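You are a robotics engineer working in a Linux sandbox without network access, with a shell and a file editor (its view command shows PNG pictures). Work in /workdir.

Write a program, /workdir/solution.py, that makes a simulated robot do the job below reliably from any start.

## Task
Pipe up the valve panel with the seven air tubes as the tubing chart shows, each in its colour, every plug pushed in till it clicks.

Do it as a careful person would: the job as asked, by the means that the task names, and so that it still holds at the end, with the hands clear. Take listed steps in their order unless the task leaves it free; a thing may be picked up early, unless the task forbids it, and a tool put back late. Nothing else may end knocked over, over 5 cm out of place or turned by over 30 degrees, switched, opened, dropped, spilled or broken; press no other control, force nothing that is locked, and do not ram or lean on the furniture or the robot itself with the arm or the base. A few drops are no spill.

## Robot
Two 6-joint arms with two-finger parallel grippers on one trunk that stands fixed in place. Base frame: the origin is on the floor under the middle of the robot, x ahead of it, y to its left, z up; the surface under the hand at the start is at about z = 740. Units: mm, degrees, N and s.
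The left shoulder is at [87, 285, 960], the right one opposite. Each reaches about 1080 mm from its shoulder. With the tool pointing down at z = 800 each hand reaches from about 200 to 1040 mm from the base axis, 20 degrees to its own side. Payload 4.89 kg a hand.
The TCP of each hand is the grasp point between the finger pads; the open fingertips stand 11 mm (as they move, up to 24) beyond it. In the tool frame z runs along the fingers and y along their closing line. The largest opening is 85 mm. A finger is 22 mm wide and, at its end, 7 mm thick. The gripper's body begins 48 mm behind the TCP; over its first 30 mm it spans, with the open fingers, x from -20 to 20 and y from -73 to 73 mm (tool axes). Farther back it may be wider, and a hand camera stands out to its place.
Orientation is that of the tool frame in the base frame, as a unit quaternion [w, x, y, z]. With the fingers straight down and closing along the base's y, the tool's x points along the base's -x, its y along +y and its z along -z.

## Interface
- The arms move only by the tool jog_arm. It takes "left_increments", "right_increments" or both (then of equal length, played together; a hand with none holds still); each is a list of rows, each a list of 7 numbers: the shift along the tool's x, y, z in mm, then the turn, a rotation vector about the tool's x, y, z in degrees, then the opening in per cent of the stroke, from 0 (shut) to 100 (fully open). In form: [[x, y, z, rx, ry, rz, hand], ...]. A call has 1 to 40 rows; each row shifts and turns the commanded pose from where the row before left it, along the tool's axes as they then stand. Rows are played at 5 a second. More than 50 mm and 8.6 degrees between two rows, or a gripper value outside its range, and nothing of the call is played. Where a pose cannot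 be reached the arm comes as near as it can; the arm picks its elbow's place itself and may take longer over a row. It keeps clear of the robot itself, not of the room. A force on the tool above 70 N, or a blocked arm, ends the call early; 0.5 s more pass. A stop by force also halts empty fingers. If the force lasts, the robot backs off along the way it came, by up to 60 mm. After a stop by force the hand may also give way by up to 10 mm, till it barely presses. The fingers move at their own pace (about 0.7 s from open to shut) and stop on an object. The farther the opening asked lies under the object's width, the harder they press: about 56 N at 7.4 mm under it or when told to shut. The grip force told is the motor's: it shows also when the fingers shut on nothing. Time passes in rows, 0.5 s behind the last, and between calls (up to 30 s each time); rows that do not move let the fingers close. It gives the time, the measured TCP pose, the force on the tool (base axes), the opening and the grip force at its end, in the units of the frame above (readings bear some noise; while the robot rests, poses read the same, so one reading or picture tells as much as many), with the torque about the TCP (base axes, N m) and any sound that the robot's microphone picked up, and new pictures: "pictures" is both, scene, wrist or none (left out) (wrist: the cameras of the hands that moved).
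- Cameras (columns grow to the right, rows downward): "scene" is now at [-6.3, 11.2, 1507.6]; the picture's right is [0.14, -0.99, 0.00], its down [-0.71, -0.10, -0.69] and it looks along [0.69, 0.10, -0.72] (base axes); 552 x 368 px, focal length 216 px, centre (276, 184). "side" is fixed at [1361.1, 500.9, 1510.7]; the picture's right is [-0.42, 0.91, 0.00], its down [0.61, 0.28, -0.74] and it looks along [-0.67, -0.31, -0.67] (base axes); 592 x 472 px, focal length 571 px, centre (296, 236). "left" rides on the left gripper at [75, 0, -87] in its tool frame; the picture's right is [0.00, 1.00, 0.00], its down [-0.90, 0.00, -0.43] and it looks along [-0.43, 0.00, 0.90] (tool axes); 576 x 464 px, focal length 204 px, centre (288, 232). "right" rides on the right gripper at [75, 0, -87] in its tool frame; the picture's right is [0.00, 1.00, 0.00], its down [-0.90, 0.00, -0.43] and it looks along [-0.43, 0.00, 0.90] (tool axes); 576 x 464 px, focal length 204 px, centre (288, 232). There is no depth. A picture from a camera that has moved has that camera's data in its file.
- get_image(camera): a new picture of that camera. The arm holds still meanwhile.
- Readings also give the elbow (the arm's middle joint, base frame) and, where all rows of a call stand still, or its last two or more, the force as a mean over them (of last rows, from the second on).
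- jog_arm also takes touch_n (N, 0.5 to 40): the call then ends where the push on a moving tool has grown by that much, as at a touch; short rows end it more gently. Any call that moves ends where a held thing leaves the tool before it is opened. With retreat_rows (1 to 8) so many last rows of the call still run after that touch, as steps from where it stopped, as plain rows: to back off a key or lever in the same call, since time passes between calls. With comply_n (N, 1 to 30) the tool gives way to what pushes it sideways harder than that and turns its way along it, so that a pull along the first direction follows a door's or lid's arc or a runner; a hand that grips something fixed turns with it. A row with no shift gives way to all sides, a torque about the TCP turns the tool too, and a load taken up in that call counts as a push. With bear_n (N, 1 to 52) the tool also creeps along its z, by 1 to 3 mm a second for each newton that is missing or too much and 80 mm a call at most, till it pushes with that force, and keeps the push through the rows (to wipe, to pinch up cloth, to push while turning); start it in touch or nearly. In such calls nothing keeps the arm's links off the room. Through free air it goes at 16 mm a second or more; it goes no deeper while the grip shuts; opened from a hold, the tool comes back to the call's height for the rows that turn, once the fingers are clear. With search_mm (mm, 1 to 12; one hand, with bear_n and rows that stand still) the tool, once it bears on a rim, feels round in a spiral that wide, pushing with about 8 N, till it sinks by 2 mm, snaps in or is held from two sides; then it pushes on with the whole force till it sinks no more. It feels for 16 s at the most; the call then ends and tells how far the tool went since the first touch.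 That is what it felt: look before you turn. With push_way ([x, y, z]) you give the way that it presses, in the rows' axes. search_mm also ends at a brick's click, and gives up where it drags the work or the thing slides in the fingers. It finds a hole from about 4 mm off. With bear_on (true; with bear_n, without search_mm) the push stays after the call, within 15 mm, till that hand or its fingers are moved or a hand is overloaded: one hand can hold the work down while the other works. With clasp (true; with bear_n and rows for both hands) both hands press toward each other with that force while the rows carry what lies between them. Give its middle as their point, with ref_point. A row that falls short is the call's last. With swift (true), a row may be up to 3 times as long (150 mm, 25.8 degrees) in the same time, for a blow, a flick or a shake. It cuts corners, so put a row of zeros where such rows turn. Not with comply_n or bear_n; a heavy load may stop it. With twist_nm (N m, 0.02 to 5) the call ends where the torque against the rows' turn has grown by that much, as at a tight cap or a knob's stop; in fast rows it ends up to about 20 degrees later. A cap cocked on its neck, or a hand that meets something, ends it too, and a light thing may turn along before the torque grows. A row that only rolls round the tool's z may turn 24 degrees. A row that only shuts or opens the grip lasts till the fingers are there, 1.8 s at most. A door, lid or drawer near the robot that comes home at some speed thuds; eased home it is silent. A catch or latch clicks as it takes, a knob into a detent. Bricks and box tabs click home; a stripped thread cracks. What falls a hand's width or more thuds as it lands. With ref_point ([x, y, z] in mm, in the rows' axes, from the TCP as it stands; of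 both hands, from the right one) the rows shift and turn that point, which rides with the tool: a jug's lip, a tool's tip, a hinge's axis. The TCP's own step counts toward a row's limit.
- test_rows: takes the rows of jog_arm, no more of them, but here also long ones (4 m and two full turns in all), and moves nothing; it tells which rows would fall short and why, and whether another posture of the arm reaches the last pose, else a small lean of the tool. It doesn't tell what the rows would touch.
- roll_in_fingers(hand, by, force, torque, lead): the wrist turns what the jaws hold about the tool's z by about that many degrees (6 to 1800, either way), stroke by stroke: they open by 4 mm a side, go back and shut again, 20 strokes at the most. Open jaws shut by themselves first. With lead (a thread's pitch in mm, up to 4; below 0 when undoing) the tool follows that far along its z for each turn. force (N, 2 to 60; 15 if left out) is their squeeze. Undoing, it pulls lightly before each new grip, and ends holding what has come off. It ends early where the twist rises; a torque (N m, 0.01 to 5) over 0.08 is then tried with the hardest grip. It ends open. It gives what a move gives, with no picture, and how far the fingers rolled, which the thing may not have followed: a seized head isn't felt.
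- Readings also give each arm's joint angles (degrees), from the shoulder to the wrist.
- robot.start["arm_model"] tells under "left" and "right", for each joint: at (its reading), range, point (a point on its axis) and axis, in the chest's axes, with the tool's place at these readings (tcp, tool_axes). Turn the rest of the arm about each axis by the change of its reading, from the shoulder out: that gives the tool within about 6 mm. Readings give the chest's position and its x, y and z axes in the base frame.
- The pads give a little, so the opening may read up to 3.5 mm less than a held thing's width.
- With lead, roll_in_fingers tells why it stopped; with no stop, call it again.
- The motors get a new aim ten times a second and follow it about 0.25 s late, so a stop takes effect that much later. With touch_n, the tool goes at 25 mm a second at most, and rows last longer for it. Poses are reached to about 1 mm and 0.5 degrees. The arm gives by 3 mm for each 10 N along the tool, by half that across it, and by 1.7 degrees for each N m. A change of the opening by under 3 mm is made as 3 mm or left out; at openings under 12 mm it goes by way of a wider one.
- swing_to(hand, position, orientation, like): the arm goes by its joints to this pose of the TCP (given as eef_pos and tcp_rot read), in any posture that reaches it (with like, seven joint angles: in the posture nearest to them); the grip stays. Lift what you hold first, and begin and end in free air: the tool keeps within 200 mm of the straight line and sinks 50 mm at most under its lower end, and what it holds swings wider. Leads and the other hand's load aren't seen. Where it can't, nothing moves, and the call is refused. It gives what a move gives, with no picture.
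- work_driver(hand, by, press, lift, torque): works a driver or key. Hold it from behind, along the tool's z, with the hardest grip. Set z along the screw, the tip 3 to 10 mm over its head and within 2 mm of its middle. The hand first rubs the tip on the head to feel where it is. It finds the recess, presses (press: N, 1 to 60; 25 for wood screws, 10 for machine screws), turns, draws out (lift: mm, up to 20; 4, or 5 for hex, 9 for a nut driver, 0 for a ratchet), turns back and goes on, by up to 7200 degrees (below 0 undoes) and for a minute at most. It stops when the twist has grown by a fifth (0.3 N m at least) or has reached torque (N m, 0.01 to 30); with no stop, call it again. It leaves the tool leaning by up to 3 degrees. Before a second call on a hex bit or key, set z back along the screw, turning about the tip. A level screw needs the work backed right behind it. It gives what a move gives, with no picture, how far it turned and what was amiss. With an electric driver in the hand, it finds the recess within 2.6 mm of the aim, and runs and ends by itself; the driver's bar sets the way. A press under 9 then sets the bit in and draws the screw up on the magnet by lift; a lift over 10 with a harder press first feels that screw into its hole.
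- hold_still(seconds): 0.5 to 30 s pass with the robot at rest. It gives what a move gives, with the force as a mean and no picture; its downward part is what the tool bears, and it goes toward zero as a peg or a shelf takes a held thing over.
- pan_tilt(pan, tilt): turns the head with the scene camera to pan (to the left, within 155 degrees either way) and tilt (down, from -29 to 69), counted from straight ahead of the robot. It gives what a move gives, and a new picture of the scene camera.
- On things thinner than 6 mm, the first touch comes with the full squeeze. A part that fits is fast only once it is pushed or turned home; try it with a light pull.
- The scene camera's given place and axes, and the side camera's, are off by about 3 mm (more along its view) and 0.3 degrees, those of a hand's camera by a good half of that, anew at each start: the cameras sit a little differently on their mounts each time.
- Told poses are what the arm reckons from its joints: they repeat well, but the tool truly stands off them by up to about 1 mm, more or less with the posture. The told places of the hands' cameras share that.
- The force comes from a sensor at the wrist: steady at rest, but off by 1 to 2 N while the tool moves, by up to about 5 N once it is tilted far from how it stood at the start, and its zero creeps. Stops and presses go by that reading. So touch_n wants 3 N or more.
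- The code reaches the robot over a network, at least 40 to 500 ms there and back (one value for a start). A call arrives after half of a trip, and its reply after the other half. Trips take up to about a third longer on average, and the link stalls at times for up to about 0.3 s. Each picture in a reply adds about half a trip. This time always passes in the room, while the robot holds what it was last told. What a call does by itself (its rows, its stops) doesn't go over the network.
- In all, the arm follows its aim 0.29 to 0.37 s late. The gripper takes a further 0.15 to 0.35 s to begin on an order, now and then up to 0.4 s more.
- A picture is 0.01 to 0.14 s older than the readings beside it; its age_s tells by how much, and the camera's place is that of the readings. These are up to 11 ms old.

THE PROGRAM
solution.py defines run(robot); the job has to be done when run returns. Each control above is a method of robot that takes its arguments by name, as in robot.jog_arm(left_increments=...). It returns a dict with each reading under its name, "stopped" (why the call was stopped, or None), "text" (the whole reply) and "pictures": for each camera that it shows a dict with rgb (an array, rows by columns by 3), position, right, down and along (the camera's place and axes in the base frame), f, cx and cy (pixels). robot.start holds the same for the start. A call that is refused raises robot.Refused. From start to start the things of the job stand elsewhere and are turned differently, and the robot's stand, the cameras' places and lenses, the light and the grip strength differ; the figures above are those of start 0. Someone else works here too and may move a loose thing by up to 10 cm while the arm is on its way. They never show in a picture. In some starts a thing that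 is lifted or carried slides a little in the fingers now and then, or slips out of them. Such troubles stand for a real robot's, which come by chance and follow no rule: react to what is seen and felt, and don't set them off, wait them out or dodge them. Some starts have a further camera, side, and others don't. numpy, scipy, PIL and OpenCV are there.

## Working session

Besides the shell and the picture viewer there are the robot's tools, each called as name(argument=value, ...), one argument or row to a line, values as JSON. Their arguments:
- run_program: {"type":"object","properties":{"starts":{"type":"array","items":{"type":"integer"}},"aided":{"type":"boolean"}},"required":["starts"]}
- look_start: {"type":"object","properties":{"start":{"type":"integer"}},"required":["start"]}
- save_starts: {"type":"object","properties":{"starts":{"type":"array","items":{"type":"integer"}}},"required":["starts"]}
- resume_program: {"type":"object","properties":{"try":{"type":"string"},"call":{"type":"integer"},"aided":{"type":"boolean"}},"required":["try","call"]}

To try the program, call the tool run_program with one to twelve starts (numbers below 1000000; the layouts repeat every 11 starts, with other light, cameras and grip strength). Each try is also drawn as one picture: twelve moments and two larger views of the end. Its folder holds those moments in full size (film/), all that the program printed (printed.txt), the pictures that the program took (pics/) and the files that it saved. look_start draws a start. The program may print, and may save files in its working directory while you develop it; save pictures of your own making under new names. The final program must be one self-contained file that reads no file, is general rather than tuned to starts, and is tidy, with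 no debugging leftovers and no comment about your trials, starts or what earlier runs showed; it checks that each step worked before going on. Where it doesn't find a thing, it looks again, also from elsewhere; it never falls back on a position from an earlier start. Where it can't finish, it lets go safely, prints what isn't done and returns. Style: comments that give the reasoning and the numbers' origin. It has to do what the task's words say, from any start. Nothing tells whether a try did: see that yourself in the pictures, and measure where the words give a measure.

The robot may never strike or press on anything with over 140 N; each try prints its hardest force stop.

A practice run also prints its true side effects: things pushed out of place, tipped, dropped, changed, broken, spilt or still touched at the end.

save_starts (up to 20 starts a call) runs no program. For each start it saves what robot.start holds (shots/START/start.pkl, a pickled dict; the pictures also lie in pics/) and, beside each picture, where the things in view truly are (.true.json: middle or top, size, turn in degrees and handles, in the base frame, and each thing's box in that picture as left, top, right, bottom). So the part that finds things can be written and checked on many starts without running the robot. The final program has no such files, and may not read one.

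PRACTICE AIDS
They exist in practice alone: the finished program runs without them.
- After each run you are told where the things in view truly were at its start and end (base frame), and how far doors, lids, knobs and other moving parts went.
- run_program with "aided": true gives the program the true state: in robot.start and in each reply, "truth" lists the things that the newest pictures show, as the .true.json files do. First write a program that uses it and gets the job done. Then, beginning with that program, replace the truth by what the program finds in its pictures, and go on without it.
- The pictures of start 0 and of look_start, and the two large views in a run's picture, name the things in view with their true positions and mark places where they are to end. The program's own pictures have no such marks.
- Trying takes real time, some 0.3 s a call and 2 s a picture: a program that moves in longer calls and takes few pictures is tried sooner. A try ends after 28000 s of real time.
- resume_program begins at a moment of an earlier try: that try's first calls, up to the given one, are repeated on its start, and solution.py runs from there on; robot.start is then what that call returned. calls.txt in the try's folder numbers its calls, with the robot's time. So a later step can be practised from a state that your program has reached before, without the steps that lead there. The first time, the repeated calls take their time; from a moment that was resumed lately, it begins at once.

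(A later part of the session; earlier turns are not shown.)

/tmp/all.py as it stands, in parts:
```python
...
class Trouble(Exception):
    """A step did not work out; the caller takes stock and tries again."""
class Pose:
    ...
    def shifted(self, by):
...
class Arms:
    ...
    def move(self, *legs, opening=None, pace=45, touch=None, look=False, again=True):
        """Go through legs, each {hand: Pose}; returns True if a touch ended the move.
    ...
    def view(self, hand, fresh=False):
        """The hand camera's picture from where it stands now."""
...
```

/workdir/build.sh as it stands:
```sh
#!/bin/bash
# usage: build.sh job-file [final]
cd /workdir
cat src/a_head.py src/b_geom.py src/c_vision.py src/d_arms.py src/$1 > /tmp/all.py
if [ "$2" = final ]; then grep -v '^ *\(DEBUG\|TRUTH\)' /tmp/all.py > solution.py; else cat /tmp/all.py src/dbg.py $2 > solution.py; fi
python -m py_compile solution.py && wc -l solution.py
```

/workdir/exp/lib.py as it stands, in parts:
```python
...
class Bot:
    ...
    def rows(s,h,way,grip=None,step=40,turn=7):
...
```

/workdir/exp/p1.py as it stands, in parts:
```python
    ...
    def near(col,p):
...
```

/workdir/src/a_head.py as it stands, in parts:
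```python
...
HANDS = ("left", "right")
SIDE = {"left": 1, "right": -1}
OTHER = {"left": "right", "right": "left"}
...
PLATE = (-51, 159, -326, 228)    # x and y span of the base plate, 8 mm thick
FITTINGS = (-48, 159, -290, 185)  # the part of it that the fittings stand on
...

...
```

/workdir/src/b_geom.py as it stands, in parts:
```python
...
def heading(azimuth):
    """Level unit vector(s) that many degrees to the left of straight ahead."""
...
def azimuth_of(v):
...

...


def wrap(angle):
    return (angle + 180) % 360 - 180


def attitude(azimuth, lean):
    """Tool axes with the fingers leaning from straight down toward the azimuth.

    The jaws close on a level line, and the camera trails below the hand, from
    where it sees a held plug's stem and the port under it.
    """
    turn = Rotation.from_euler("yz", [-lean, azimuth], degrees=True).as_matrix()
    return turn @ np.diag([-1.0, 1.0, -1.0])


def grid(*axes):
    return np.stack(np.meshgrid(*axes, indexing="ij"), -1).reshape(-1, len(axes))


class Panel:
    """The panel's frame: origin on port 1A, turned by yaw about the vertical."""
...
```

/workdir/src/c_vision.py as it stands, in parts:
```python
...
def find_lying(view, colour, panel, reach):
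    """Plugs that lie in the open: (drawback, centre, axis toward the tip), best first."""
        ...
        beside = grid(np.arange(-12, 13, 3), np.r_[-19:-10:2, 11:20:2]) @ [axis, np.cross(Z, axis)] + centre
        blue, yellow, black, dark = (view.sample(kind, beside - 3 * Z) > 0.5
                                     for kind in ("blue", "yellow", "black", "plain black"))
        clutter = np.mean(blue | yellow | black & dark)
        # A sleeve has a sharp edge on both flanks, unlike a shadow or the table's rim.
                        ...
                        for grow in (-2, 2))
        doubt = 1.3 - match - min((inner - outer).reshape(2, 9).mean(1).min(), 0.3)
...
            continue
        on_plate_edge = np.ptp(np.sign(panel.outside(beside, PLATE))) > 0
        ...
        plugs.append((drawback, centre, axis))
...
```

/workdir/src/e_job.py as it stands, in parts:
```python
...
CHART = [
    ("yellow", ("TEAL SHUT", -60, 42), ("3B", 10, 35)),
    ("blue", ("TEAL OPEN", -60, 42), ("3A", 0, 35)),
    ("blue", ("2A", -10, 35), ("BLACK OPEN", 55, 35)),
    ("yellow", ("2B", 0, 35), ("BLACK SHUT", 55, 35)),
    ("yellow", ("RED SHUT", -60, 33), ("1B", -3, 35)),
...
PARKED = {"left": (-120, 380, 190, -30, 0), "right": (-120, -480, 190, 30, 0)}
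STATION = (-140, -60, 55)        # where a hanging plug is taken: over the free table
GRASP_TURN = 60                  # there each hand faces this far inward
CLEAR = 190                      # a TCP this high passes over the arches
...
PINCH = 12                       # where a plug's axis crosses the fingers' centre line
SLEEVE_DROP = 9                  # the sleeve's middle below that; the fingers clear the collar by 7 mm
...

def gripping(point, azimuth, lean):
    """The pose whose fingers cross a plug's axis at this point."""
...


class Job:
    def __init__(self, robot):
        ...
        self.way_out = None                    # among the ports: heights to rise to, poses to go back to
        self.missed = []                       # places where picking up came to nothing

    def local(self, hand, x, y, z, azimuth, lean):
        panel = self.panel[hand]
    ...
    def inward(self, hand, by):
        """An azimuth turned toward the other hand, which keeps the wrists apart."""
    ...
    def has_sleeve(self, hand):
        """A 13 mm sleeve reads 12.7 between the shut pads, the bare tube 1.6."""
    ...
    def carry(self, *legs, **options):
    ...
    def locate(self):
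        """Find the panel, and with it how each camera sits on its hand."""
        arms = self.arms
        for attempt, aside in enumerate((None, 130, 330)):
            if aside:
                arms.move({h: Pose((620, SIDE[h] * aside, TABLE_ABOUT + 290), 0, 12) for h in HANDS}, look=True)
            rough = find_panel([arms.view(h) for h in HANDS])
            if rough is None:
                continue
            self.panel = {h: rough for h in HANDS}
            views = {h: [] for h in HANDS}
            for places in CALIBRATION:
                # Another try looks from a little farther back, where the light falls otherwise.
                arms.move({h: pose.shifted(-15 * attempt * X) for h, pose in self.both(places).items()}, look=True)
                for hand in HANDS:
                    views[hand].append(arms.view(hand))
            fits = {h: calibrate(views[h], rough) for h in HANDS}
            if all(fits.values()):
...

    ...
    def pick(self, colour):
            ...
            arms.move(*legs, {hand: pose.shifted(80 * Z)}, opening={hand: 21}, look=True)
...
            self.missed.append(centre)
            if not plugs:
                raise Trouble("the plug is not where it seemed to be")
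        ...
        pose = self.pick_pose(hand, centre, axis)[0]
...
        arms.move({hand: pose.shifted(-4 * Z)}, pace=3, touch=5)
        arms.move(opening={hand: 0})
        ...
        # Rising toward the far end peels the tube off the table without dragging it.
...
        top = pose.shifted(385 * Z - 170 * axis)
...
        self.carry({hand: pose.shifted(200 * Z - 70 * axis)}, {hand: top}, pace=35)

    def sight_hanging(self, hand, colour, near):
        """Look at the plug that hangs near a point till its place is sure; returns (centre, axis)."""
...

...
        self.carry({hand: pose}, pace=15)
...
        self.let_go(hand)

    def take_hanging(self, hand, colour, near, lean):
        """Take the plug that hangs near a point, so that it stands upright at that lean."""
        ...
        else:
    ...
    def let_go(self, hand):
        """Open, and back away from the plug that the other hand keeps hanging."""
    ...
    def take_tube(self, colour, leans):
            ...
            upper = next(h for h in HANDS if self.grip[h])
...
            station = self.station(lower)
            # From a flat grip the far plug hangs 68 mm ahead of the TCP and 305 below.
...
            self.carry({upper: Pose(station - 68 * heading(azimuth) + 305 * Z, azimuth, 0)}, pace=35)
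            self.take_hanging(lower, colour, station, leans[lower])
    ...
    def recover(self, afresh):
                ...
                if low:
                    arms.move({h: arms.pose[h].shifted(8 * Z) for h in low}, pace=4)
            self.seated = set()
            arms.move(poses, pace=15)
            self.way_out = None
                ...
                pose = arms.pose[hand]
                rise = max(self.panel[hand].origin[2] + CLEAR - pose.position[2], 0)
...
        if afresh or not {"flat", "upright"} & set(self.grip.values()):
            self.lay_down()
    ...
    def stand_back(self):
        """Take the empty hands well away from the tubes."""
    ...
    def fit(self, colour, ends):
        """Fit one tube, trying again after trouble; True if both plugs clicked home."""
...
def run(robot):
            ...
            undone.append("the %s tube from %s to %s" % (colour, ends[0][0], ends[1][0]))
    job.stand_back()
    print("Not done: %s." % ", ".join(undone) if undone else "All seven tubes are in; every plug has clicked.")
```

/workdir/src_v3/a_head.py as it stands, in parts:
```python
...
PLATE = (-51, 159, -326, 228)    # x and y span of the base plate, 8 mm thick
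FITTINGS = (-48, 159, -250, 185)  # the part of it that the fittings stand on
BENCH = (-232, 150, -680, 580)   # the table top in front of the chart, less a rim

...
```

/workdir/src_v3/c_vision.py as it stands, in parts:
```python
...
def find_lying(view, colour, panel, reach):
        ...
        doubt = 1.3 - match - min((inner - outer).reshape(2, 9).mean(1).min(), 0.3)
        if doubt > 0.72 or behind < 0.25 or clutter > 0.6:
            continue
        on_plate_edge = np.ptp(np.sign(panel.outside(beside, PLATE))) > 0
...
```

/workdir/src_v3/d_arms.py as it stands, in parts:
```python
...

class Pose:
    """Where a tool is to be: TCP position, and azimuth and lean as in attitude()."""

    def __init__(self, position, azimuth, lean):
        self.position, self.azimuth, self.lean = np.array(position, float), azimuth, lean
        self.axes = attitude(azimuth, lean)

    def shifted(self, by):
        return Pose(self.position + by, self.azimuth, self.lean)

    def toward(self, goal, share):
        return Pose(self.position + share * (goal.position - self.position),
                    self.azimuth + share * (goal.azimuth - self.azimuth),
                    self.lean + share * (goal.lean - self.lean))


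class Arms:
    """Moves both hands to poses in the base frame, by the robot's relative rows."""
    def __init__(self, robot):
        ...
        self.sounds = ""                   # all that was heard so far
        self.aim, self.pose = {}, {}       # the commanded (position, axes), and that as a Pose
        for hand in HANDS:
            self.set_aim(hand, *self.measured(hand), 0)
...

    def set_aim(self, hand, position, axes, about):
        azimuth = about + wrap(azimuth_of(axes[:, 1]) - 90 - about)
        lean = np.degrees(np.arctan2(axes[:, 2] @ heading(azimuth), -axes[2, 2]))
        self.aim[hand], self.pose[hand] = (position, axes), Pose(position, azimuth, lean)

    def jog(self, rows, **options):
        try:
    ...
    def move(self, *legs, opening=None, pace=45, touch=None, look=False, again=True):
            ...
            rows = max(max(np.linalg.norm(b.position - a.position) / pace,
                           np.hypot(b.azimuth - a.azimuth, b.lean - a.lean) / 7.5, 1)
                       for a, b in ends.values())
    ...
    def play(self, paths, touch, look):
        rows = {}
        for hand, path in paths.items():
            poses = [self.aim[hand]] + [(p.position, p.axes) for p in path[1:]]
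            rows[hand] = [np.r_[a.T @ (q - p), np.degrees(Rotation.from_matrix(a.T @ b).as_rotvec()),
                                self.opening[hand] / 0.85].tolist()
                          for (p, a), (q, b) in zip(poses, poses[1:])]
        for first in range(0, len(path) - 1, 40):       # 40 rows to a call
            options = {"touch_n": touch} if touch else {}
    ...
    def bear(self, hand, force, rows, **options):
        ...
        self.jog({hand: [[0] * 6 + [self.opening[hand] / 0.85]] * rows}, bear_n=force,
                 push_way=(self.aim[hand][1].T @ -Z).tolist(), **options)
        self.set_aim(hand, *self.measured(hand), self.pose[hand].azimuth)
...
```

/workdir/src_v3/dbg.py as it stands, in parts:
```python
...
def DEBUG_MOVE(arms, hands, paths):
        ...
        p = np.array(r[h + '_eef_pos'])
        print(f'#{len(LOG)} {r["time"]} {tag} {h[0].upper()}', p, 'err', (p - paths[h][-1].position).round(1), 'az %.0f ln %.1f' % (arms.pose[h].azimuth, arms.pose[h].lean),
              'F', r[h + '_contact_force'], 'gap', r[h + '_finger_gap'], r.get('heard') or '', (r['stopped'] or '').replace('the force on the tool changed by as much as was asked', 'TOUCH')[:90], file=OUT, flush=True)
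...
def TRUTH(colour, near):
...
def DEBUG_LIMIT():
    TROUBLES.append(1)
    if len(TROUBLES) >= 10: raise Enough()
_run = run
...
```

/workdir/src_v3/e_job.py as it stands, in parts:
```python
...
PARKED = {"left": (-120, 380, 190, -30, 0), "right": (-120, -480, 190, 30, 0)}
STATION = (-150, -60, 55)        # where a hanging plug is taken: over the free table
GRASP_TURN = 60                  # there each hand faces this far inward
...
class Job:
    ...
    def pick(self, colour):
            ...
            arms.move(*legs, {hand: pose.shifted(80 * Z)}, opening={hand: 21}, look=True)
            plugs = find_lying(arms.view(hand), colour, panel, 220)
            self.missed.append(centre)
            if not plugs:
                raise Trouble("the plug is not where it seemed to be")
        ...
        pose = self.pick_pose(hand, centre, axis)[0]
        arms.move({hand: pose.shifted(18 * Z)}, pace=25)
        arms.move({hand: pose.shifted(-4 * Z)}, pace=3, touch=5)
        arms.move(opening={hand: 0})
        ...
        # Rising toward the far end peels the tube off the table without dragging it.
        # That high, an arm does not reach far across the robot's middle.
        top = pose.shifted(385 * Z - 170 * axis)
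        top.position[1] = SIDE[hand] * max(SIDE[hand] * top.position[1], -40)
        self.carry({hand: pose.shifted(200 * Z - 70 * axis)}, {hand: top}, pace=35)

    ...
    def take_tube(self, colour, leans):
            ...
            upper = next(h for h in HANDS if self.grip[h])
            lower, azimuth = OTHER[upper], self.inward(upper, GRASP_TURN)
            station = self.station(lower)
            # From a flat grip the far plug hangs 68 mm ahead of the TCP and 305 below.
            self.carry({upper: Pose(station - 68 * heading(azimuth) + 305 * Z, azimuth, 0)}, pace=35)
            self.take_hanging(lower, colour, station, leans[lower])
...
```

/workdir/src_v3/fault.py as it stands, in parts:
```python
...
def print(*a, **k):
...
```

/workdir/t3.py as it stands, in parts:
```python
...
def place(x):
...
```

```bash
cd /workdir && rm -rf src_v3 && cp -r src src_v3 && python - <<'E'
import re
def sub(f,a,b):
    s=open(f).read(); assert s.count(a)==1,(f,a,s.count(a)); open(f,'w').write(s.replace(a,b))
sub('src/a_head.py',"FITTINGS = (-48, 159, -250, 185)  #","FITTINGS = (-48, 159, -290, 185)  #")
sub('src/a_head.py',"BENCH = (-232, 150, -680, 580)   # the table top in front of the chart, less a rim","BENCH = (-232, 120, -680, 580)   # the table top within reach, less a rim")
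sub('src/c_vision.py',"""        if doubt > 0.72 or behind < 0.25 or clutter > 0.6:
""","""        # A dark edge runs on both ways, a plug's tube only one.
        if doubt > 0.72 or behind < max(0.25, ahead + 0.15) or clutter > 0.6:
""")
f='src/e_job.py'
sub(f,"STATION = (-150, -60, 55) ","STATION = (-140, -60, 55) ")
sub(f,'''            plugs = find_lying(arms.view(hand), colour, panel, 220)
            self.missed.append(centre)
''','''            # Someone may have moved the tube meanwhile, by 100 mm at the most.
            plugs = [plug for plug in find_lying(arms.view(hand), colour, panel, 220)
                     if np.linalg.norm(plug[1] - centre) < 120]
            self.missed.append(centre)
''')
sub(f,'''        arms.move({hand: pose.shifted(18 * Z)}, pace=25)
''','''        if arms.move({hand: pose.shifted(18 * Z)}, pace=5, touch=10):
            raise Trouble("something is in the way of the plug")
''')
sub(f,'''        # That high, an arm does not reach far across the robot's middle.
        top = pose.shifted(385 * Z - 170 * axis)
        top.position[1] = SIDE[hand] * max(SIDE[hand] * top.position[1], -40)
''','''        # That high, an arm reaches neither far ahead nor far across the robot's middle.
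        top = pose.shifted(385 * Z - 170 * axis)
        top.position[:2] = self.station(hand)[0], SIDE[hand] * max(SIDE[hand] * top.position[1], -20)
''')
sub(f,'''        arms = self.arms
        centre, axis = self.sight_hanging(hand, colour, near)
        azimuth = self.inward(hand, GRASP_TURN)
        TRUTH(colour, centre + 7 * axis)
        ahead = heading(azimuth)
        # Shutting rights a sideways tilt, but one along the fingers' plane stays: lean with it.
        tilt = np.degrees(np.arctan2(axis @ ahead, -axis[2]))
        pose = gripping(centre - SLEEVE_DROP * axis, azimuth, lean + tilt)
        self.carry({hand: pose.shifted(-40 * ahead)}, opening={hand: 45})
''','''        arms = self.arms
        for _ in range(4):
            centre, axis = self.sight_hanging(hand, colour, near)
            TRUTH(colour, centre + 7 * axis)
            # Leaning with a larger tilt, the arm would meet the other one or the table.
            if -axis[2] > np.cos(np.radians(22)):
                break
            self.straighten(hand, centre, axis, near)
        else:
            raise Trouble("the hanging plug does not point down")
        azimuth = self.inward(hand, GRASP_TURN)
        # Shutting rights a sideways tilt, but one along the fingers' plane stays: lean with it.
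        pose = gripping(centre - SLEEVE_DROP * axis, azimuth, lean + tilt_toward(axis, azimuth))
        self.carry({hand: pose.shifted(-40 * heading(azimuth))}, opening={hand: 45})
''')
sub(f,'''    def take_hanging(self''','''    def straighten(self, hand, centre, axis, place):
        """Bend out a kink behind a hanging plug, by bringing the plug to point down at that place."""
        azimuth = min((self.inward(hand, turn) for turn in (45, 60, 86, 112)),
                      key=lambda azimuth: abs(axis @ heading(azimuth + 90)))
        tilt = tilt_toward(axis, azimuth)
        # Past a lean of 75 degrees the forearm nears the table, under 15 the other arm.
        lean = np.clip(45 + tilt, 25, 70)
        pose = gripping(centre, azimuth, lean)
        self.carry({hand: pose.shifted(-45 * heading(azimuth))})
        self.carry({hand: pose}, pace=15)
        self.arms.move(opening={hand: 0})
        if self.has_sleeve(hand):
            self.carry({hand: gripping(place, self.inward(hand, GRASP_TURN), np.clip(lean - tilt, 15, 75))}, pace=15)
        self.let_go(hand)

    def take_hanging(self''')
sub(f,'''            lower, azimuth = OTHER[upper], self.inward(upper, GRASP_TURN)
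            station = self.station(lower)
            # From a flat grip the far plug hangs 68 mm ahead of the TCP and 305 below.
''','''            lower, azimuth = OTHER[upper], self.inward(upper, 90)
            station = self.station(lower)
            # From a flat grip the far plug hangs 68 mm ahead of the TCP and 305 below.
            # Facing along the table keeps the whole tube well behind its front edge.
''')
sub(f,'''                rise = max(self.panel[hand].origin[2] + CLEAR - pose.position[2], 0)
                aside = SIDE[hand] * 120 * Y if self.grip[OTHER[hand]] else 0
                arms.move({hand: pose.shifted(rise * Z + aside)}, opening={hand: 40})
''','''                rise = max(self.panel[hand].origin[2] + CLEAR - pose.position[2], 0)
                back = max(pose.position[0] - 880, 0)        # that high, the arm reaches no farther
                aside = 120 * SIDE[hand] * bool(self.grip[OTHER[hand]])
                arms.move({hand: pose.shifted((-back, aside, rise))}, opening={hand: 40})
''')
sub('src/b_geom.py','''def wrap(angle):''','''def tilt_toward(axis, azimuth):
    """Degrees by which a downward axis leans toward that azimuth."""
    return np.degrees(np.arctan2(axis @ heading(azimuth), -axis[2]))


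def wrap(angle):''')
E
./build.sh e_job.py; grep -h 'calib' runs/025_start22/debug.txt runs/025_start29/debug.txt; python t28.py | head -30
```

```text
1083 solution.py
      calib [12, 9, 5, 10] [789.  147.6 795.9   0.2  -1.   -1.4   1.8  -0.1   0.    0.1] 0.07
      calib [13, 11, 7, 9] [788.9 146.5 797.7   0.    1.4   0.8   1.5  -0.    0.1   0. ] 0.1
      calib [10, 11, 12, 11] [789.1  46.1 796.9   0.1   0.2   1.6   4.8  -0.1   0.1   0.1] 0.14
      calib [13, 10, 9, 9] [787.8  47.6 798.2   0.    1.5  -1.5  -0.4   0.3   0.    0.1] 0.11
11  | cl  | cr  | cl 0.3 | cr  | pl 0.2
12  | cl 0.4 | cr 4.7 | pl 0.5
13  | cl 0.5 0.9F | cr  | pl 0.8
14  | cl 0.4 0.7 | cr 0.7 | pl 0.3
15  | cl 0.4 0.4 4.1F | cr 4.7F 4.8F | pl 0.4
16  | cl 0.0 0.3 | cr 0.5 4.6F | pl 0.3
17  | cl 0.5 | cr  | pl 0.2
18  | cl 0.1 3.7 4.7F | cr 3.9 | pl 0.1
19  | cl 0.5 2.0 | cr 1.5 4.2F | pl 0.4
20  | cl 0.3 | cr  | pl 0.1
21  | cl 0.2 0.8 | cr 1.2 | pl 0.2
t0  | cl 0.0 | cr 3.9 | pl 0.1
t1  | cl 4.3F 4.4F | cr 4.4 4.5F 5.0F | pl 0.1 | pl 0.2
t3  | cl 0.1 0.4 4.3F | cr 1.0 | pl 0.2
t5  | cl 0.4 0.4 | cr  | pl 0.3 | cl 0.2 0.4 | cr 1.1 | pl 0.6 | cl 0.2 0.4 | cr 1.1 | cl 0.3 0.3 | cr 1.0 | cl 0.3 | cr 1.2 | pl 0.6 | cl 0.2 0.4 4.7F 5.1F | cr  | cl 0.3 0.3 | cr 0.9 | cl 0.3 | cr 1.2 
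t6  | cl 0.3 3.5F | cr 3.4 3.5F | pl 0.1
```

```bash
cd /workdir && python - <<'E'
def sub(f,a,b):
    s=open(f).read(); assert s.count(a)==1,(f,a,s.count(a)); open(f,'w').write(s.replace(a,b))
f='src/e_job.py'
sub(f,'''        self.missed = []                       # places where picking up came to nothing
''','''        self.missed = []                       # places where picking up came to nothing
        self.drawn = 0                         # plugs that were pulled out again on purpose
''')
sub(f,'''                    arms.move({h: arms.pose[h].shifted(8 * Z) for h in low}, pace=4)
            self.seated = set()
''','''                    arms.move({h: arms.pose[h].shifted(8 * Z) for h in low}, pace=4)
            self.drawn, self.seated = self.drawn + len(self.seated), set()
''')
sub(f,'''    job.stand_back()
''','''    job.stand_back()
    if job.arms.sounds.count("pop") > job.drawn:
        undone.append("a fitted plug that was heard to come out again")
''')
E
cat > src/res.py <<'E'

CAL = {22: ([789., 147.6, 795.9, .2, -1, -1.4, 1.8, -.1, 0, .1], [788.9, 146.5, 797.7, 0, 1.4, .8, 1.5, 0, .1, 0]),
       29: ([789.1, 46.1, 796.9, .1, .2, 1.6, 4.8, -.1, .1, .1], [787.8, 47.6, 798.2, 0, 1.5, -1.5, -.4, .3, 0, .1])}
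def _run(robot):
    job = Job(robot); s = robot.start
    k, n, grip = (22, 1, {'left': None, 'right': 'flat'}) if s['left_finger_gap'] > 20 else (29, 0, {'left': 'askew', 'right': 'upright'})
    for h, c in zip(HANDS, CAL[k]):
        job.panel[h], job.arms.mount[h] = Panel(c[:3], c[3]), np.array(c[4:]); job.arms.opening[h] = 0 if grip[h] else 40
    job.grip = grip
    colour, *ends = CHART[n]
    print(job.fit(colour, dict(zip(HANDS, ends))))
E
grep -n '=====' runs/025_start22/debug.txt | head; python sumry.py runs/025_start22 | head -30 | cut -c1-120; ./build.sh e_job.py src/res.py
```

```text
12:      ===== yellow [('TEAL SHUT', -60, 42), ('3B', 10, 35)]
81:      ===== blue [('TEAL OPEN', -60, 42), ('3A', 0, 35)]
153:      ===== blue [('2A', -10, 35), ('BLACK OPEN', 55, 35)]
247:      ===== yellow [('2B', 0, 35), ('BLACK SHUT', 55, 35)]
483:      ===== yellow [('RED SHUT', -60, 33), ('1B', -3, 35)]
697:      ===== blue [('RED OPEN', -60, 33), ('1A', -3, 35)]
######### runs/025_start22

== TEAL SHUT 3B #4 
  #15 H0.9 ax[ -0.9  0. -57.3] 
  #26 H0.9 ax[ 0.7  7.9 -56.8] 
  #33 l cNone 
  #33 r c[ 0.3 -0.  0. ] l(0)5/5 r(0)8/6 R34:10 R43:15! L34:11 L43:15! 
== TEAL OPEN 3A #47 
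  #59 H0.96 ax[ 1.7  0.8 -57.3] T3 d[-0.8 0.4 -1.4] 
  #70 H0.95 ax[ 2.1 -11. -56.2] T10 d[-0.6 -1.4 -0.4] 
  #77 l cNone in[-0.4 -0.1 0.7] t1 
  #77 r c[-0. -0.3 0. ] in[-0.9 0.7 1.5] t1 l(0)3/3 r(0)7/7 L34:8 L43:13! R34:10 R43:14! 
== 2A BLACK OPEN #91 
  #103 H0.96 ax[ -1.1  1.3 -57.3] T2 d[-0.4 0.9 -1.9] 
  #114 H0.92 ax[ 1.7 -8.7 -56.6] T9 d[-1.1 -0.3 -0.1] 
  #121 l c[-0.  0.1 0. ] in[-0.5 -0.6 0.8] t0 
  #121 r c[-0.  0.1 0. ] in[0.9 0.2 1.8] t1 
  #121 FAULT right of 2 row -1 0 holes 
  #124 TROUBLE the plug slipped from the right hand 
  #133 H0.92 ax[ 32.6 20.7 -42.3] T42 d[-0.5 -0.2 -0.3] 
  #140 l c[-0.3 0.2 0. ] in[-0.2 -1.2 0.8] t0 
  #140 r c[0.1 0.2 0. ] in[-0.5 0.4 -0.1] t1 l(0)6/7 r(0)9/6 R34:12 R43:15! L34:12! 
== 2B BLACK SHUT #153 
  #165 H0.94 ax[ -0.9 -0.3 -57.3] T2 d[-1. -1.  1.4] 
  #174 FAULT left of 1 row -1 0 sight_hanging 
  #176 TROUBLE the plug slipped from the left hand 
  #190 H0.9 ax[-45.6  4.6 -34.4] T50 d[0.1 0. 0.9] 
  #196 TROUBLE the fingers missed the hanging plug 
  #202 H0.89 ax[-19.6 40.7 -35.2] T50 d[-1.3 0.  1.6] 
  #205 TROUBLE a hand fell 25 mm short of its aim 
1097 solution.py
```

```bash
cd /workdir && sed -i 's/(22, 1, {/(22, 3, {/' src/res.py && ./build.sh e_job.py src/res.py
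```

```text
1097 solution.py
```

resume_program(
  try="025_start22",
  call=186,
  aided=true,
)

```text
start 22: the program ran to its end; ended at 1644 s after 443 calls; force stops 0; side effects: air line yellow e b is still touched; picture: runs/026_start22/film.png
truly, at the start (base frame, mm): black air tube middle [722.0, 300.0, 743.0]; black tube plug middle [713.0, 467.0, 746.0], turned 160.0 degrees; black tube plug middle [724.0, 133.0, 746.0], turned -57.0 degrees; blue air tube middle [711.0, 389.0, 746.0]; blue tube plug middle [785.0, 539.0, 746.0], turned 154.0 degrees; blue tube plug middle [654.0, 233.0, 746.0], turned -16.0 degrees; yellow air tube middle [703.0, -27.0, 743.0]; yellow tube plug middle [676.0, 138.0, 747.0], turned -175.0 degrees; yellow tube plug middle [731.0, -192.0, 746.0], turned 10.0 degrees; blue air tube middle [681.0, 399.0, 744.0]; blue tube plug middle [647.0, 563.0, 746.0], turned 3.0 degrees; blue tube plug middle [726.0, 239.0, 750.0], turned -57.0 degrees; yellow air tube middle [692.0, -207.0, 743.0]; yellow tube plug middle [720.0, -42.0, 746.0], turned -101.0 degrees; yellow tube plug middle [665.0, -372.0, 746.0], turned -162.0 degrees; blue air tube middle [707.0, 235.0, 747.0]
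truly, at the end (base frame, mm): black air tube middle [720.0, 300.0, 743.0]; black tube plug middle [713.0, 467.0, 747.0], turned -177.0 degrees; black tube plug middle [724.0, 133.0, 747.0], turned 1.0 degrees; blue air tube middle [863.0, 35.0, 863.0]; blue tube plug middle [788.0, 10.0, 802.0], turned 21.0 degrees; blue tube plug middle [858.0, 97.0, 800.0], turned 139.0 degrees; yellow air tube middle [703.0, -27.0, 743.0]; yellow tube plug middle [677.0, 138.0, 747.0], turned -171.0 degrees; yellow tube plug middle [730.0, -192.0, 747.0], turned 10.0 degrees; blue air tube middle [862.0, 20.0, 861.0]; blue tube plug middle [788.0, 79.0, 802.0], turned -30.0 degrees; blue tube plug middle [858.0, -48.0, 800.0], turned -125.0 degrees; yellow air tube middle [640.0, 17.0, 1015.0]; yellow tube plug middle [628.0, 23.0, 852.0], turned 168.0 degrees; yellow tube plug middle [649.0, -35.0, 1139.0], turned 20.0 degrees; blue air tube middle [705.0, 235.0, 747.0]
Trouble with the tube for 2B: the hanging plug does not point down.
Trouble with the tube for 2B: the hanging plug does not point down.
Trouble with the tube for 2B: the hanging plug does not point down.
Trouble with the tube for 2B: the hanging plug does not point down.
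Trouble with the tube for 2B: the hanging plug does not point down.
Trouble with the tube for 2B: the hanging plug does not point down.
Trouble with the tube for 2B: the hanging plug does not point down.
Trouble with the tube for 2B: the hanging plug does not point down.
Trouble with the tube for 2B: the hanging plug does not point down.
Trouble with the tube for 2B: the hanging plug does not point down.
enough
```

resume_program(
  try="025_start29",
  call=77,
  aided=true,
)

```text
start 29: the program ran to its end; ended at 796 s after 258 calls; force stops 0; side effects: none; picture: runs/027_start29/film.png
truly, at the start (base frame, mm): black air tube middle [703.0, 164.0, 744.0]; black tube plug middle [664.0, 325.0, 747.0], turned -68.0 degrees; black tube plug middle [721.0, -2.0, 746.0], turned 2.0 degrees; blue air tube middle [685.0, 245.0, 743.0]; blue tube plug middle [699.0, 411.0, 746.0], turned -8.0 degrees; blue tube plug middle [674.0, 78.0, 746.0], turned -27.0 degrees; yellow air tube middle [675.0, -238.0, 743.0]; yellow tube plug middle [685.0, -72.0, 746.0], turned -22.0 degrees; yellow tube plug middle [664.0, -405.0, 746.0], turned -167.0 degrees; blue air tube middle [637.0, 234.0, 743.0]; blue tube plug middle [637.0, 401.0, 746.0], turned -153.0 degrees; blue tube plug middle [638.0, 67.0, 746.0], turned -14.0 degrees; yellow air tube middle [633.0, -224.0, 743.0]; yellow tube plug middle [634.0, -57.0, 746.0], turned -19.0 degrees; yellow tube plug middle [632.0, -391.0, 746.0], turned -164.0 degrees; blue air tube middle [594.0, 210.0, 743.0]
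truly, at the end (base frame, mm): black air tube middle [703.0, 164.0, 744.0]; black tube plug middle [664.0, 325.0, 747.0], turned -68.0 degrees; black tube plug middle [721.0, -2.0, 746.0], turned 2.0 degrees; blue air tube middle [685.0, 245.0, 743.0]; blue tube plug middle [699.0, 411.0, 746.0], turned -8.0 degrees; blue tube plug middle [674.0, 78.0, 746.0], turned -27.0 degrees; yellow air tube middle [675.0, -238.0, 743.0]; yellow tube plug middle [685.0, -72.0, 746.0], turned 177.0 degrees; yellow tube plug middle [664.0, -405.0, 746.0], turned -120.0 degrees; blue air tube middle [637.0, 234.0, 743.0]; blue tube plug middle [637.0, 401.0, 746.0], turned -153.0 degrees; blue tube plug middle [638.0, 67.0, 746.0], turned -14.0 degrees; yellow air tube middle [602.0, -200.0, 744.0]; yellow tube plug middle [663.0, -118.0, 748.0], turned -114.0 degrees; yellow tube plug middle [659.0, -247.0, 747.0], turned 0.0 degrees; blue air tube middle [594.0, 210.0, 743.0]
Trouble with the tube for TEAL SHUT: the hanging plug does not point down.
Trouble with the tube for TEAL SHUT: the hanging plug does not point down.
Trouble with the tube for TEAL SHUT: the hanging plug does not point down.
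Trouble with the tube for TEAL SHUT: the hanging plug does not point down.
Trouble with the tube for TEAL SHUT: stopped in row 8 (left hand): the held thing left the tool; the commanded pose is now the measured one.
True
```

```bash
cd /workdir && ls runs | tail -4 && python sumry.py runs/026_start22 | head -50 | cut -c1-120; python sumry.py runs/027_start29 | head -50 | cut -c1-120
```

```text
025_start28
025_start29
026_start22
027_start29
######### runs/026_start22

  #4 H0.87 ax[-37.6 -21.5 -37.5] T49 d[-0.8 -0.2 0.9] 
  #14 H0.91 ax[-30.1 -18.1 -45.3] T38 d[-0.6 -0.4 1. ] 
  #24 H0.9 ax[-27.4 -18.2 -47. ] T34 d[-0.7 0.1 0.8] 
  #34 H0.9 ax[-24.9 -17.3 -48.6] T31 d[-0.5 -0.3 0.8] 
  #41 TROUBLE the hanging plug does not point down 
  #46 H0.89 ax[-25.1 -17.5 -48.4] T31 d[-0.5 -0.3 1.6] 
  #56 H0.89 ax[-24.6 -15.1 -49.5] T30 d[-0.7 0.7 1.6] 
  #66 H0.92 ax[-24. -15.7 -49.6] T30 d[-0.7 -0.1 0.9] 
  #76 H0.9 ax[-24.4 -15.3 -49.6] T30 d[-0.4 0.8 2.1] 
  #83 TROUBLE the hanging plug does not point down 
  #88 H0.91 ax[-23.9 -17.1 -49.2] T30 d[-0.2 -0.1 1.5] 
  #98 H0.91 ax[-23.4 -16. -49.8] T29 d[-0.4 -0.  1.5] 
  #108 H0.89 ax[-23.2 -17.2 -49.5] T29 d[-0.7 0.9 1.7] 
  #118 H0.9 ax[-23.7 -16.9 -49.4] T29 d[-0.8 0.2 1.2] 
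  #125 TROUBLE the hanging plug does not point down 
  #130 H0.92 ax[-23.3 -14.5 -50.3] T29 d[-0.9 -0.4 1.5] 
  #140 H0.91 ax[-24.1 -16. -49.5] T29 d[-1.1 -0.6 1.2] 
  #150 H0.92 ax[-22.8 -15. -50.4] T29 d[-1.1 -0.3 0.8] 
  #160 H0.91 ax[-23.5 -13.9 -50.4] T28 d[-0.7 -0.2 2.1] 
  #167 TROUBLE the hanging plug does not point down 
  #184 H0.94 ax[-25.6 -7.7 -50.7] T27 d[-1. -0.1 0.8] 
  #194 H0.95 ax[-25.6 -7.9 -50.7] T27 d[-0.8 -0.6 1. ] 
  #204 H0.94 ax[-26.  -7.2 -50.6] T27 d[-0.3 0.  1.6] 
  #214 H0.95 ax[-26.  -8.6 -50.3] T27 d[-0.3 0.5 1.4] 
  #221 TROUBLE the hanging plug does not point down 
  #226 H0.93 ax[-25.6 -5.7 -50.9] T27 d[-0.6 -0.2 1.6] 
  #236 H0.93 ax[-25.7 -7.5 -50.6] T27 d[-0.9 0.6 2.3] 
  #246 H0.93 ax[-26.3 -7.3 -50.4] T27 d[-0.2 0.8 2.1] 
  #256 H0.95 ax[-25.4 -6.6 -50.9] T27 d[-1.3 -0.4 1.5] 
  #263 TROUBLE the hanging plug does not point down 
  #268 H0.94 ax[-26.  -6.4 -50.7] T27 d[-0.5 1.  2.3] 
  #278 H0.95 ax[-25.3 -8.8 -50.6] T27 d[-0.8 -0.  1.6] 
  #288 H0.93 ax[-24.9 -7.3 -51.1] T27 d[-0.7 0.9 2. ] 
  #298 H0.95 ax[-25.1 -7.9 -50.9] T27 d[-1.  0.4 2.2] 
  #305 TROUBLE the hanging plug does not point down 
  #310 H0.94 ax[-25.4 -7.8 -50.8] T27 d[-0.5 1.  1.2] 
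  #320 H0.95 ax[-26.1 -6. -50.7] T27 d[-0.3 -0.1 1.8] 
  #330 H0.94 ax[-25.1 -6.9 -51.1] T27 d[-1.2 -0.3 1.8] 
  #340 H0.95 ax[-25.3 -8.4 -50.7] T27 d[-0.3 -0.4 0.8] 
  #347 TROUBLE the hanging plug does not point down 
  #364 H0.96 ax[-24.  -4.8 -51.8] T25 d[-0.3 -0.4 0.4] 
  #374 H0.95 ax[-24.2 -1.2 -51.9] T25 d[-1.4 1.3 2.3] 
  #384 H0.94 ax[-24.3  1.4 -51.9] T25 d[-1. -0.  1.7] 
  #394 H0.94 ax[-24.2  0. -51.9] T24 d[-0.2 -0.1 1.8] 
  #401 TROUBLE the hanging plug does not point down 
  #406 H0.95 ax[-22.8 -1.6 -52.5] T24 d[-0.7 -0.1 1. ] 
  #416 H0.94 ax[-23.3  0.6 -52.4] T24 d[-0.6 -0.1 0.9] 
  #426 H0.95 ax[-22.9 -1.6 -52.5] T24 d[-0.7 0.2 1.1] 
######### runs/027_start29

  #6 H0.74 ax[ 0.4 -38.4 -42.6] T44 d[-0.9 1.4 0.9] 
  #21 H0.84 ax[ 9.2 -38.1 -41.8] T44 d[-0.6 1.9 1.9] 
  #36 H0.85 ax[ 10.3 -36.9 -42.7] T43 d[-1.2 2.3 2.5] 
  #46 H0.81 ax[ 11.2 -37.4 -42. ] T42 d[-2.2 2.8 2.7] 
  #53 TROUBLE the hanging plug does not point down 
  #58 H0.74 ax[ 8.8 -37.4 -42.5] T41 d[-2.6 2.  1.9] 
  #68 H0.76 ax[ 7.8 -36.9 -43.2] T40 d[-1.4 2.9 3.2] 
  #78 H0.8 ax[ 9.8 -36.3 -43.2] T40 d[-1.4 2.1 1.9] 
  #88 H0.76 ax[ 10.4 -36.9 -42.6] T40 d[-2.5 1.5 2.1] 
  #95 TROUBLE the hanging plug does not point down 
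  #100 H0.72 ax[ 10.9 -36.9 -42.5] 
  #105 H0.84 ax[ 8.1 -34.8 -44.8] T39 d[-1.4 0.6 1.4] 
  #115 H0.7 ax[ 6.4 -34.8 -45. ] T39 d[0.5 1.9 2.3] 
  #125 H0.74 ax[ 7. -34.5 -45.2] T39 d[-0.5 2.  2.9] 
  #135 H0.74 ax[ 7.7 -34.3 -45.3] T39 d[-1.5 3.2 2.8] 
  #142 TROUBLE the hanging plug does not point down 
  #147 H0.72 ax[ 38.2 -21.8 -36.7] 
  #152 H0.84 ax[ 8.4 -34.7 -44.8] T39 d[-1.4 1.9 2.3] 
  #162 H0.73 ax[ 14.7 -33.8 -43.8] 
  #167 H0.83 ax[ 8.1 -35. -44.7] T39 d[-0.6 1.6 1.3] 
  #177 H0.72 ax[ -0.3 -38.7 -42.3] 
  #182 H0.86 ax[ 8.1 -34.4 -45.1] T39 d[-0.8 2.1 1.8] 
  #192 H0.79 ax[ 6.5 -34.3 -45.4] T38 d[-0.9 2.8 2.9] 
  #199 TROUBLE the hanging plug does not point down 
  #216 H0.56 ax[ 1.9 -47.5 -32. ] 
  #221 H0.9 ax[ -0.8 -4. -57.2] 
  #226 TROUBLE stopped in row 8 (left hand): the held thing left the tool; the commanded pose is  
  #231 H0.86 ax[ -0.9  0.3 -57.3] 
  #241 H0.93 ax[ 0.5 16.3 -54.9] 
  #247 l c[-0.4 -0.  0. ] 
  #247 r c[0.7 0.3 0. ] l(0)8/8 r(0)6/7 L34:15! R34:13! 
```

```bash
cd /workdir && python seg.py 026_start22 0 26; ls runs/026_start22 runs/026_start22/film
```

```text
#1 552 take_tube:795 R [ 649 -28 1155] err [ 0 -0 -0] az 90 ln 0 F1 gap 12.8 J[23,29,0,51,80,90,-67]
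#2 557 sight_hanging:728 L [670. 91. 936] err [ 0 -0 0] az -112 ln 25 F2 gap 85.2 J[9,31,0,83,108,66,-104]
#3 559 sight_hanging:728 L [645 94 936] err [-0 -0 0] az -86 ln 25 F1 gap 85.2 J[9,24,0,98,127,66,-76]
#4 562 sight_hanging:728 L [621 87 935] err [-0 -0. 0. ] az -60 ln 25 F1 gap 85.2 J[12,19,0,108,144,72,-45]
 hanging 0.87 [635 29 866] [-37 -21 -37] discord 0.45 least 0.84 drift 0.12
 truth [630.0, 27.0, 863] tilt 49 truth-est [-0 -0 0]
#6 567 straighten:747 L [656 82 871. ] err [-0 0. 0] az -112 ln 70 F3 gap 85.2 J[-1,44,0,83,81,30,-140]
#7 569 straighten:748 L [640 40 870] err [ 0 0. -0] az -112 ln 70 F3 gap 85.2 J[3,44,0,85,87,27,-135]
#8 571 straighten:749 L [639 40 870] err [ 0 0 -0] az -112 ln 69 F3 gap 12.8 J[3,44,0,86,88,27,-135]
#9 575 straighten:751 L [646 44 861] err [ 0. -0 0] az -60 ln 28 F2 gap 12.8 J[15,31,0,106,157,70,-42]
#10 577 let_go:782 L [646 45. 861] err [0 0 0] az -60 ln 28 F2 gap 50.0 J[15,31,0,106,157,70,-42]
#11 579 let_go:783 L [613. 101 871] err [-0 0 -0] az -60 ln 28 F1 gap 50.0 J[10,24,0,115,158,69,-46]
#12 582 sight_hanging:728 L [669. 90 935] err [-0 -0 -0] az -112 ln 24 F1 gap 85.2 J[9,31,0,83,108,66,-104]
#13 584 sight_hanging:728 L [645 94 936. ] err [ 0. -0 0] az -86 ln 24 F1 gap 85.2 J[9,24,0,98,127,66,-76]
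#14 587 sight_hanging:728 L [621 87 936. ] err [ 0 -0. 0] az -60 ln 25 F1 gap 85.2 J[12,19,0,108,144,72,-45]
 hanging 0.91 [636 29 860] [-30 -18 -45] discord 0.27 least 0.85 drift 0.0
 truth [632.0, 27.0, 856] tilt 38 truth-est [-0 -0 1. ]
#16 592 straighten:747 L [657 81 865. ] err [0 0. 0] az -112 ln 70 F3 gap 85.2 J[-1,45,0,82,81,30,-140]
#17 594 straighten:748 L [640 40 864] err [ 0 0 -0] az -112 ln 70 F3 gap 85.2 J[3,44,0,85,88,27,-135]
#18 596 straighten:749 L [640 40 864] err [ 0 0 -0] az -112 ln 70 F3 gap 12.8 J[3,44,0,85,88,27,-135]
#19 600 straighten:751 L [645 46. 861] err [-0 -0 0] az -60 ln 38 F2 gap 12.8 J[12,32,0,111,172,63,-41]
#20 602 let_go:782 L [645 45 860] err [-0 -0 -0] az -60 ln 38 F3 gap 50.5 J[12,32,0,111,172,63,-41]
#21 604 let_go:783 L [612 102 870] err [ 0 -0. -0. ] az -60 ln 38 F2 gap 50.5 J[6,26,0,120,172,60,-46]
#22 607 sight_hanging:728 L [669 90 936] err [-0 -0 0] az -112 ln 24 F1 gap 85.2 J[9,31,0,83,108,66,-104]
#23 609 sight_hanging:728 L [645 94 936] err [ 0 -0 0] az -86 ln 24 F1 gap 85.2 J[9,24,0,98,127,66,-76]
#24 612 sight_hanging:728 L [621 87 936. ] err [0 0 0] az -60 ln 24 F2 gap 85.2 J[12,19,0,107,144,72,-45]
 hanging 0 [636. 29 858] [-27 -18 -47. ] discord 0.42 least 0.86 drift 0.0
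 truth [632.0, 27.0, 854] tilt 34 truth-est [-0 0 0]
#26 617 straighten:747 L [656 81 862] err [-0 -0 -0] az -112 ln 70 F3 gap 85.2 J[0,45,0,83,82,30,-140]
runs/026_start22:
calls.txt
debug.txt
film
film.png
log.pkl
pics
printed.txt
solution.py

runs/026_start22/film:
00_0s.png
01_53s.png
02_88s.png
03_176s.png
04_259s.png
05_405s.png
06_567s.png
07_824s.png
08_966s.png
09_1194s.png
10_1399s.png
11_1644s.png
```

```bash
cd /workdir && python - <<'E'
def sub(f,a,b):
    s=open(f).read(); assert s.count(a)==1,(f,a,s.count(a)); open(f,'w').write(s.replace(a,b))
def cut(f,a,b,new):
    s=open(f).read(); i=s.index(a); j=s.index(b,i); open(f,'w').write(s[:i]+new+s[j:])
f='src/b_geom.py'
cut(f,'def tilt_toward','def wrap','')
cut(f,'def attitude','def grid','''def turned(v, angle):
    """A vector turned about the vertical."""
    return Rotation.from_euler("z", angle, degrees=True).apply(v)


def attitude(azimuth, lean, bank=0):
    """Tool axes with the fingers leaning from straight down toward the azimuth.

    The jaws close on a level line, and the camera trails below the hand, from
    where it sees a held plug's stem and the port under it. bank then tips the
    whole about the azimuth's line, the fingertips to the left.
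    """
    turn = Rotation.from_euler("yxz", [-lean, bank, azimuth], degrees=True).as_matrix()
    return turn @ np.diag([-1.0, 1.0, -1.0])


''')
f='src/d_arms.py'
cut(f,'class Pose:','class Arms:','''class Pose:
    """Where a tool is to be: TCP position, and angles as in attitude()."""

    def __init__(self, position, azimuth, lean, bank=0):
        self.position, self.angles = np.array(position, float), np.array([azimuth, lean, bank], float)
        self.azimuth, self.lean, self.bank = self.angles
        self.axes = attitude(*self.angles)

    def shifted(self, by):
        return Pose(self.position + by, *self.angles)

    def toward(self, goal, share):
        return Pose(self.position + share * (goal.position - self.position),
                    *(self.angles + share * (goal.angles - self.angles)))


''')
cut(f,'    def set_aim','    def jog(','''    def set_aim(self, hand, position, axes, about):
        """Note the commanded pose; its azimuth is counted on from about, without a jump."""
        back, bank, azimuth = Rotation.from_matrix(axes * [-1, 1, -1]).as_euler("yxz", degrees=True)
        self.pose[hand] = Pose(position, about + wrap(azimuth - about), -back, bank)

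''')
sub(f,'''        self.aim, self.pose = {}, {}       # the commanded (position, axes), and that as a Pose
''','''        self.pose = {}                     # as commanded
''')
sub(f,'''                           np.hypot(b.azimuth - a.azimuth, b.lean - a.lean) / 7.5, 1)''','''                           np.abs(b.angles - a.angles).sum() / 8, 1)''')
cut(f,'        rows = {}\n        for hand, path in paths.items():','        for first in range','''        rows = {}
        for hand, path in paths.items():
            rows[hand] = [np.r_[a.axes.T @ (b.position - a.position),
                                np.degrees(Rotation.from_matrix(a.axes.T @ b.axes).as_rotvec()),
                                self.opening[hand] / 0.85].tolist()
                          for a, b in zip(path, path[1:])]
''')
sub(f,"self.aim[hand][1].T @ -Z","self.pose[hand].axes.T @ -Z")
f='src/e_job.py'
cut(f,'def gripping','class Job','''def gripping(point, *angles):
    """The pose whose fingers cross a plug's axis at this point."""
    return Pose(point - PINCH * attitude(*angles)[:, 2], *angles)


''')
cut(f,'    def straighten','        self.carry({hand: pose}, pace=15)\n        arms.move(opening={hand: 0}, look=True)','''    def grasp(self, hand, centre, axis, lean):
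        """A pose that takes this hanging plug at that angle to the fingers, or None.

        A plug hangs within 15 degrees of plumb, but by up to 50 off if a fall has
        kinked its tube. The hand tilts with it, as far as there is room.
        """
        for turn in GRASP_TURN + np.array([0, 15, -15, 30, -30, 45, -45]):
            azimuth = self.inward(hand, turn)
            tilt = np.degrees(np.arcsin(axis @ heading(azimuth)))
            bank = np.degrees(np.arctan2(axis @ heading(azimuth + 90), -axis[2]))
            pose = gripping(centre - SLEEVE_DROP * axis, azimuth, lean + tilt, bank)
            fingers = pose.axes[:, 2]
            # Steeper, the gripper's body would push the tube away; flatter, the forearm
            # would meet the table; and the arm has to come from its own side.
            if (pose.lean > 20 and -fingers[2] > np.cos(np.radians(70))
                    and abs(wrap(azimuth_of(fingers) - self.inward(hand, GRASP_TURN))) < 55):
                return pose
        return None

    def turn_tube(self, hand, near, axis, lean):
        """Have the other hand turn the tube till its tilted plug suits this one; returns where that hangs."""
        upper = self.arms.pose[OTHER[hand]]
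        angles = [a for a in np.outer([20, 35, 50, 65, 80], [1, -1]).ravel()
                  if all(self.grasp(hand, near, turned(axis, a * margin), lean) for margin in (0.8, 1))]
        angle = angles[0] if angles else 80 * np.sign(wrap(self.inward(hand, GRASP_TURN) - azimuth_of(axis)))
        place = upper.position + turned(near - upper.position, angle)
        back = max(place[0] - near[0], 0) * X           # no nearer to the panel
        self.carry({OTHER[hand]: Pose(upper.position - back, upper.azimuth + angle, upper.lean)})
        return place - back

    def take_hanging(self, hand, colour, near, lean):
        """Take the plug that hangs near a point, so that it stands upright at that lean."""
        arms = self.arms
        centre, axis = self.sight_hanging(hand, colour, near)
        TRUTH(colour, centre + 7 * axis)
        if not self.grasp(hand, centre, axis, lean):
            self.carry({hand: arms.pose[hand].shifted(-100 * heading(arms.pose[hand].azimuth))})
            centre, axis = self.sight_hanging(hand, colour, self.turn_tube(hand, near, axis, lean))
            TRUTH(colour, centre + 7 * axis)
        pose = self.grasp(hand, centre, axis, lean)
        if not pose:
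            raise Trouble("the plug hangs too much askew")
        self.carry({hand: pose.shifted(-40 * heading(pose.azimuth))}, opening={hand: 45})
''')
sub('src/dbg.py',"'az %.0f ln %.1f' % (arms.pose[h].azimuth, arms.pose[h].lean)","'az %.0f ln %.1f bk %.0f' % tuple(arms.pose[h].angles)")
E
grep -n 'aim\b\|\.aim' src/[cde]*.py; ./build.sh e_job.py && python - <<'E'
import sys; sys.path.insert(0,'/workdir')
src=open('/workdir/solution.py').read().split('np.set_printoptions')[0]; exec(src)
for ang in ([10,35,20],[-170,-20,-45],[100,88,5]):
    a=Arms.__new__(Arms); a.pose={}; a.set_aim('left',np.zeros(3),attitude(*ang),ang[0]); print(a.pose['left'].angles)
j=Job.__new__(Job); j.panel={h:Panel((800,0,797),0) for h in HANDS}
for lean in (33,42):
  for T in (15,20,30,40,50,60):
    s=''
    for K in range(-180,180,15):
        ax=np.sin(np.radians(T))*heading(K)-np.cos(np.radians(T))*Z
        p=j.grasp('right',np.zeros(3),ax,lean)
        if p: s+='%4d'%p.azimuth
        else:
            A=[a for a in np.outer([20, 35, 50, 65, 80], [1, -1]).ravel() if all(j.grasp('right',np.zeros(3),turned(ax,a*m),lean) for m in (0.8,1))]
            s+='%+4d'%A[0] if A else '   .'
    print(lean,T,s)
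print('     ',''.join('%4d'%k for k in range(-180,180,15)))
E
```

```text
src/d_arms.py:35:            self.set_aim(hand, *self.measured(hand), 0)
src/d_arms.py:51:    def set_aim(self, hand, position, axes, about):
src/d_arms.py:92:            raise Trouble("a hand fell %.0f mm short of its aim" % short)
src/d_arms.py:126:        self.set_aim(hand, position, axes, goal.azimuth)
src/d_arms.py:134:        self.set_aim(hand, *self.measured(hand), self.pose[hand].azimuth)
1099 solution.py
[10. 35. 20.]
[-170.  -20.  -45.]
[100.  88.   5.]
33 15   60  60  60  75  90  45  60  60  60  60  60  60  60  60  60  60  60  60  60  60  60  60  60  60
33 20   60  75 -20 -35 +50 +35 +20  45  60  60  60  60  60  60  60  60  60  60  60  60  60  60  60  60
33 30  -20 -35 -50 -65 +80 +65 +50 +35 +20  60  60  60  60  60  60  60  60  60  60  60  60  60  60  60
33 40  -20 -50 -65 -80   . +80 +65 +50 +20 +20  60  60  60  60  60  75  90  45  60  60  60  60  60 -20
33 50  -35 -50 -80   .   .   . +80 +50 +35 +20  60  60  60  75  90 105 +20  15  30  45  60  60  60 -20
33 60  -35 -65 -80   .   .   . +80 +65 +35 +20  60  60  75  90 105 -20 +35 +20  15  30  45  60  60 -20
42 15   60  60  60  60  60  60  60  60  60  60  60  60  60  60  60  60  60  60  60  60  60  60  60  60
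42 20   60  60  60  60  60  60  60  60  60  60  60  60  60  60  60  60  60  60  60  60  60  60  60  60
42 30   60  60 -20 -35 +65 +35 +20  60  60  60  60  60  60  60  60  75  90  45  60  60  60  60  60  60
42 40   60 -20 -50 -65 +80 +65 +50 +20  60  60  60  60  60  75  90 105 +20  15  30  45  60  60  60  60
42 50  -20 -35 -65 -80   . +80 +65 +35 +20  60  60  60  75  90 105 -20 +35 +20  15  30  45  60  60  60
42 60  -35 -50 -65 -80   . +80 +65 +50 +35 +20  60  75  90 105 -20 -35 +50 +35 +20  15  30  45  60 -20
      -180-165-150-135-120-105 -90 -75 -60 -45 -30 -15   0  15  30  45  60  75  90 105 120 135 150 165
```

```bash
cd /workdir && python - <<'E'
def sub(f,a,b):
    s=open(f).read(); assert s.count(a)==1,(f,a,s.count(a)); open(f,'w').write(s.replace(a,b))
def cut(f,a,b,new):
    s=open(f).read(); i=s.index(a); j=s.index(b,i); open(f,'w').write(s[:i]+new+s[j:])
f='src/e_job.py'
sub(f,"pose.lean > 20 and","pose.lean > 18 and")
cut(f,'    def turn_tube','        self.carry({hand: pose.shifted(-40 * heading(pose.azimuth))}','''    def turn_tube(self, hand, near, angle):
        """Turn the tube that hangs from this hand; returns where its far plug then hangs."""
        pose = self.arms.pose[hand]
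        place = pose.position + turned(near - pose.position, angle)
        back = max(place[0] - near[0], 0) * X           # no nearer to the panel
        self.carry({hand: Pose(pose.position - back, pose.azimuth + angle, pose.lean)})
        return place - back

    def take_hanging(self, hand, colour, near, lean):
        """Take the plug that hangs near a point, so that it stands upright at that lean."""
        arms = self.arms
        for turns_left in (2, 1, 0):
            centre, axis = self.sight_hanging(hand, colour, near)
            TRUTH(colour, centre + 7 * axis)
            pose = self.grasp(hand, centre, axis, lean)
            if pose:
                break
            if not turns_left:
                raise Trouble("the plug hangs too much askew")
            # A plug that points at this hand is turned to point away from it.
            azimuth = self.inward(hand, GRASP_TURN)
            self.carry({hand: arms.pose[hand].shifted(-70 * heading(azimuth))})
            near = self.turn_tube(OTHER[hand], near, np.copysign(45, wrap(azimuth - azimuth_of(axis))))
''')
E
sed -i 's/>= 10: raise Enough/>= 4: raise Enough/' src/dbg.py; ./build.sh e_job.py src/res.py
```

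```text
1110 solution.py
```

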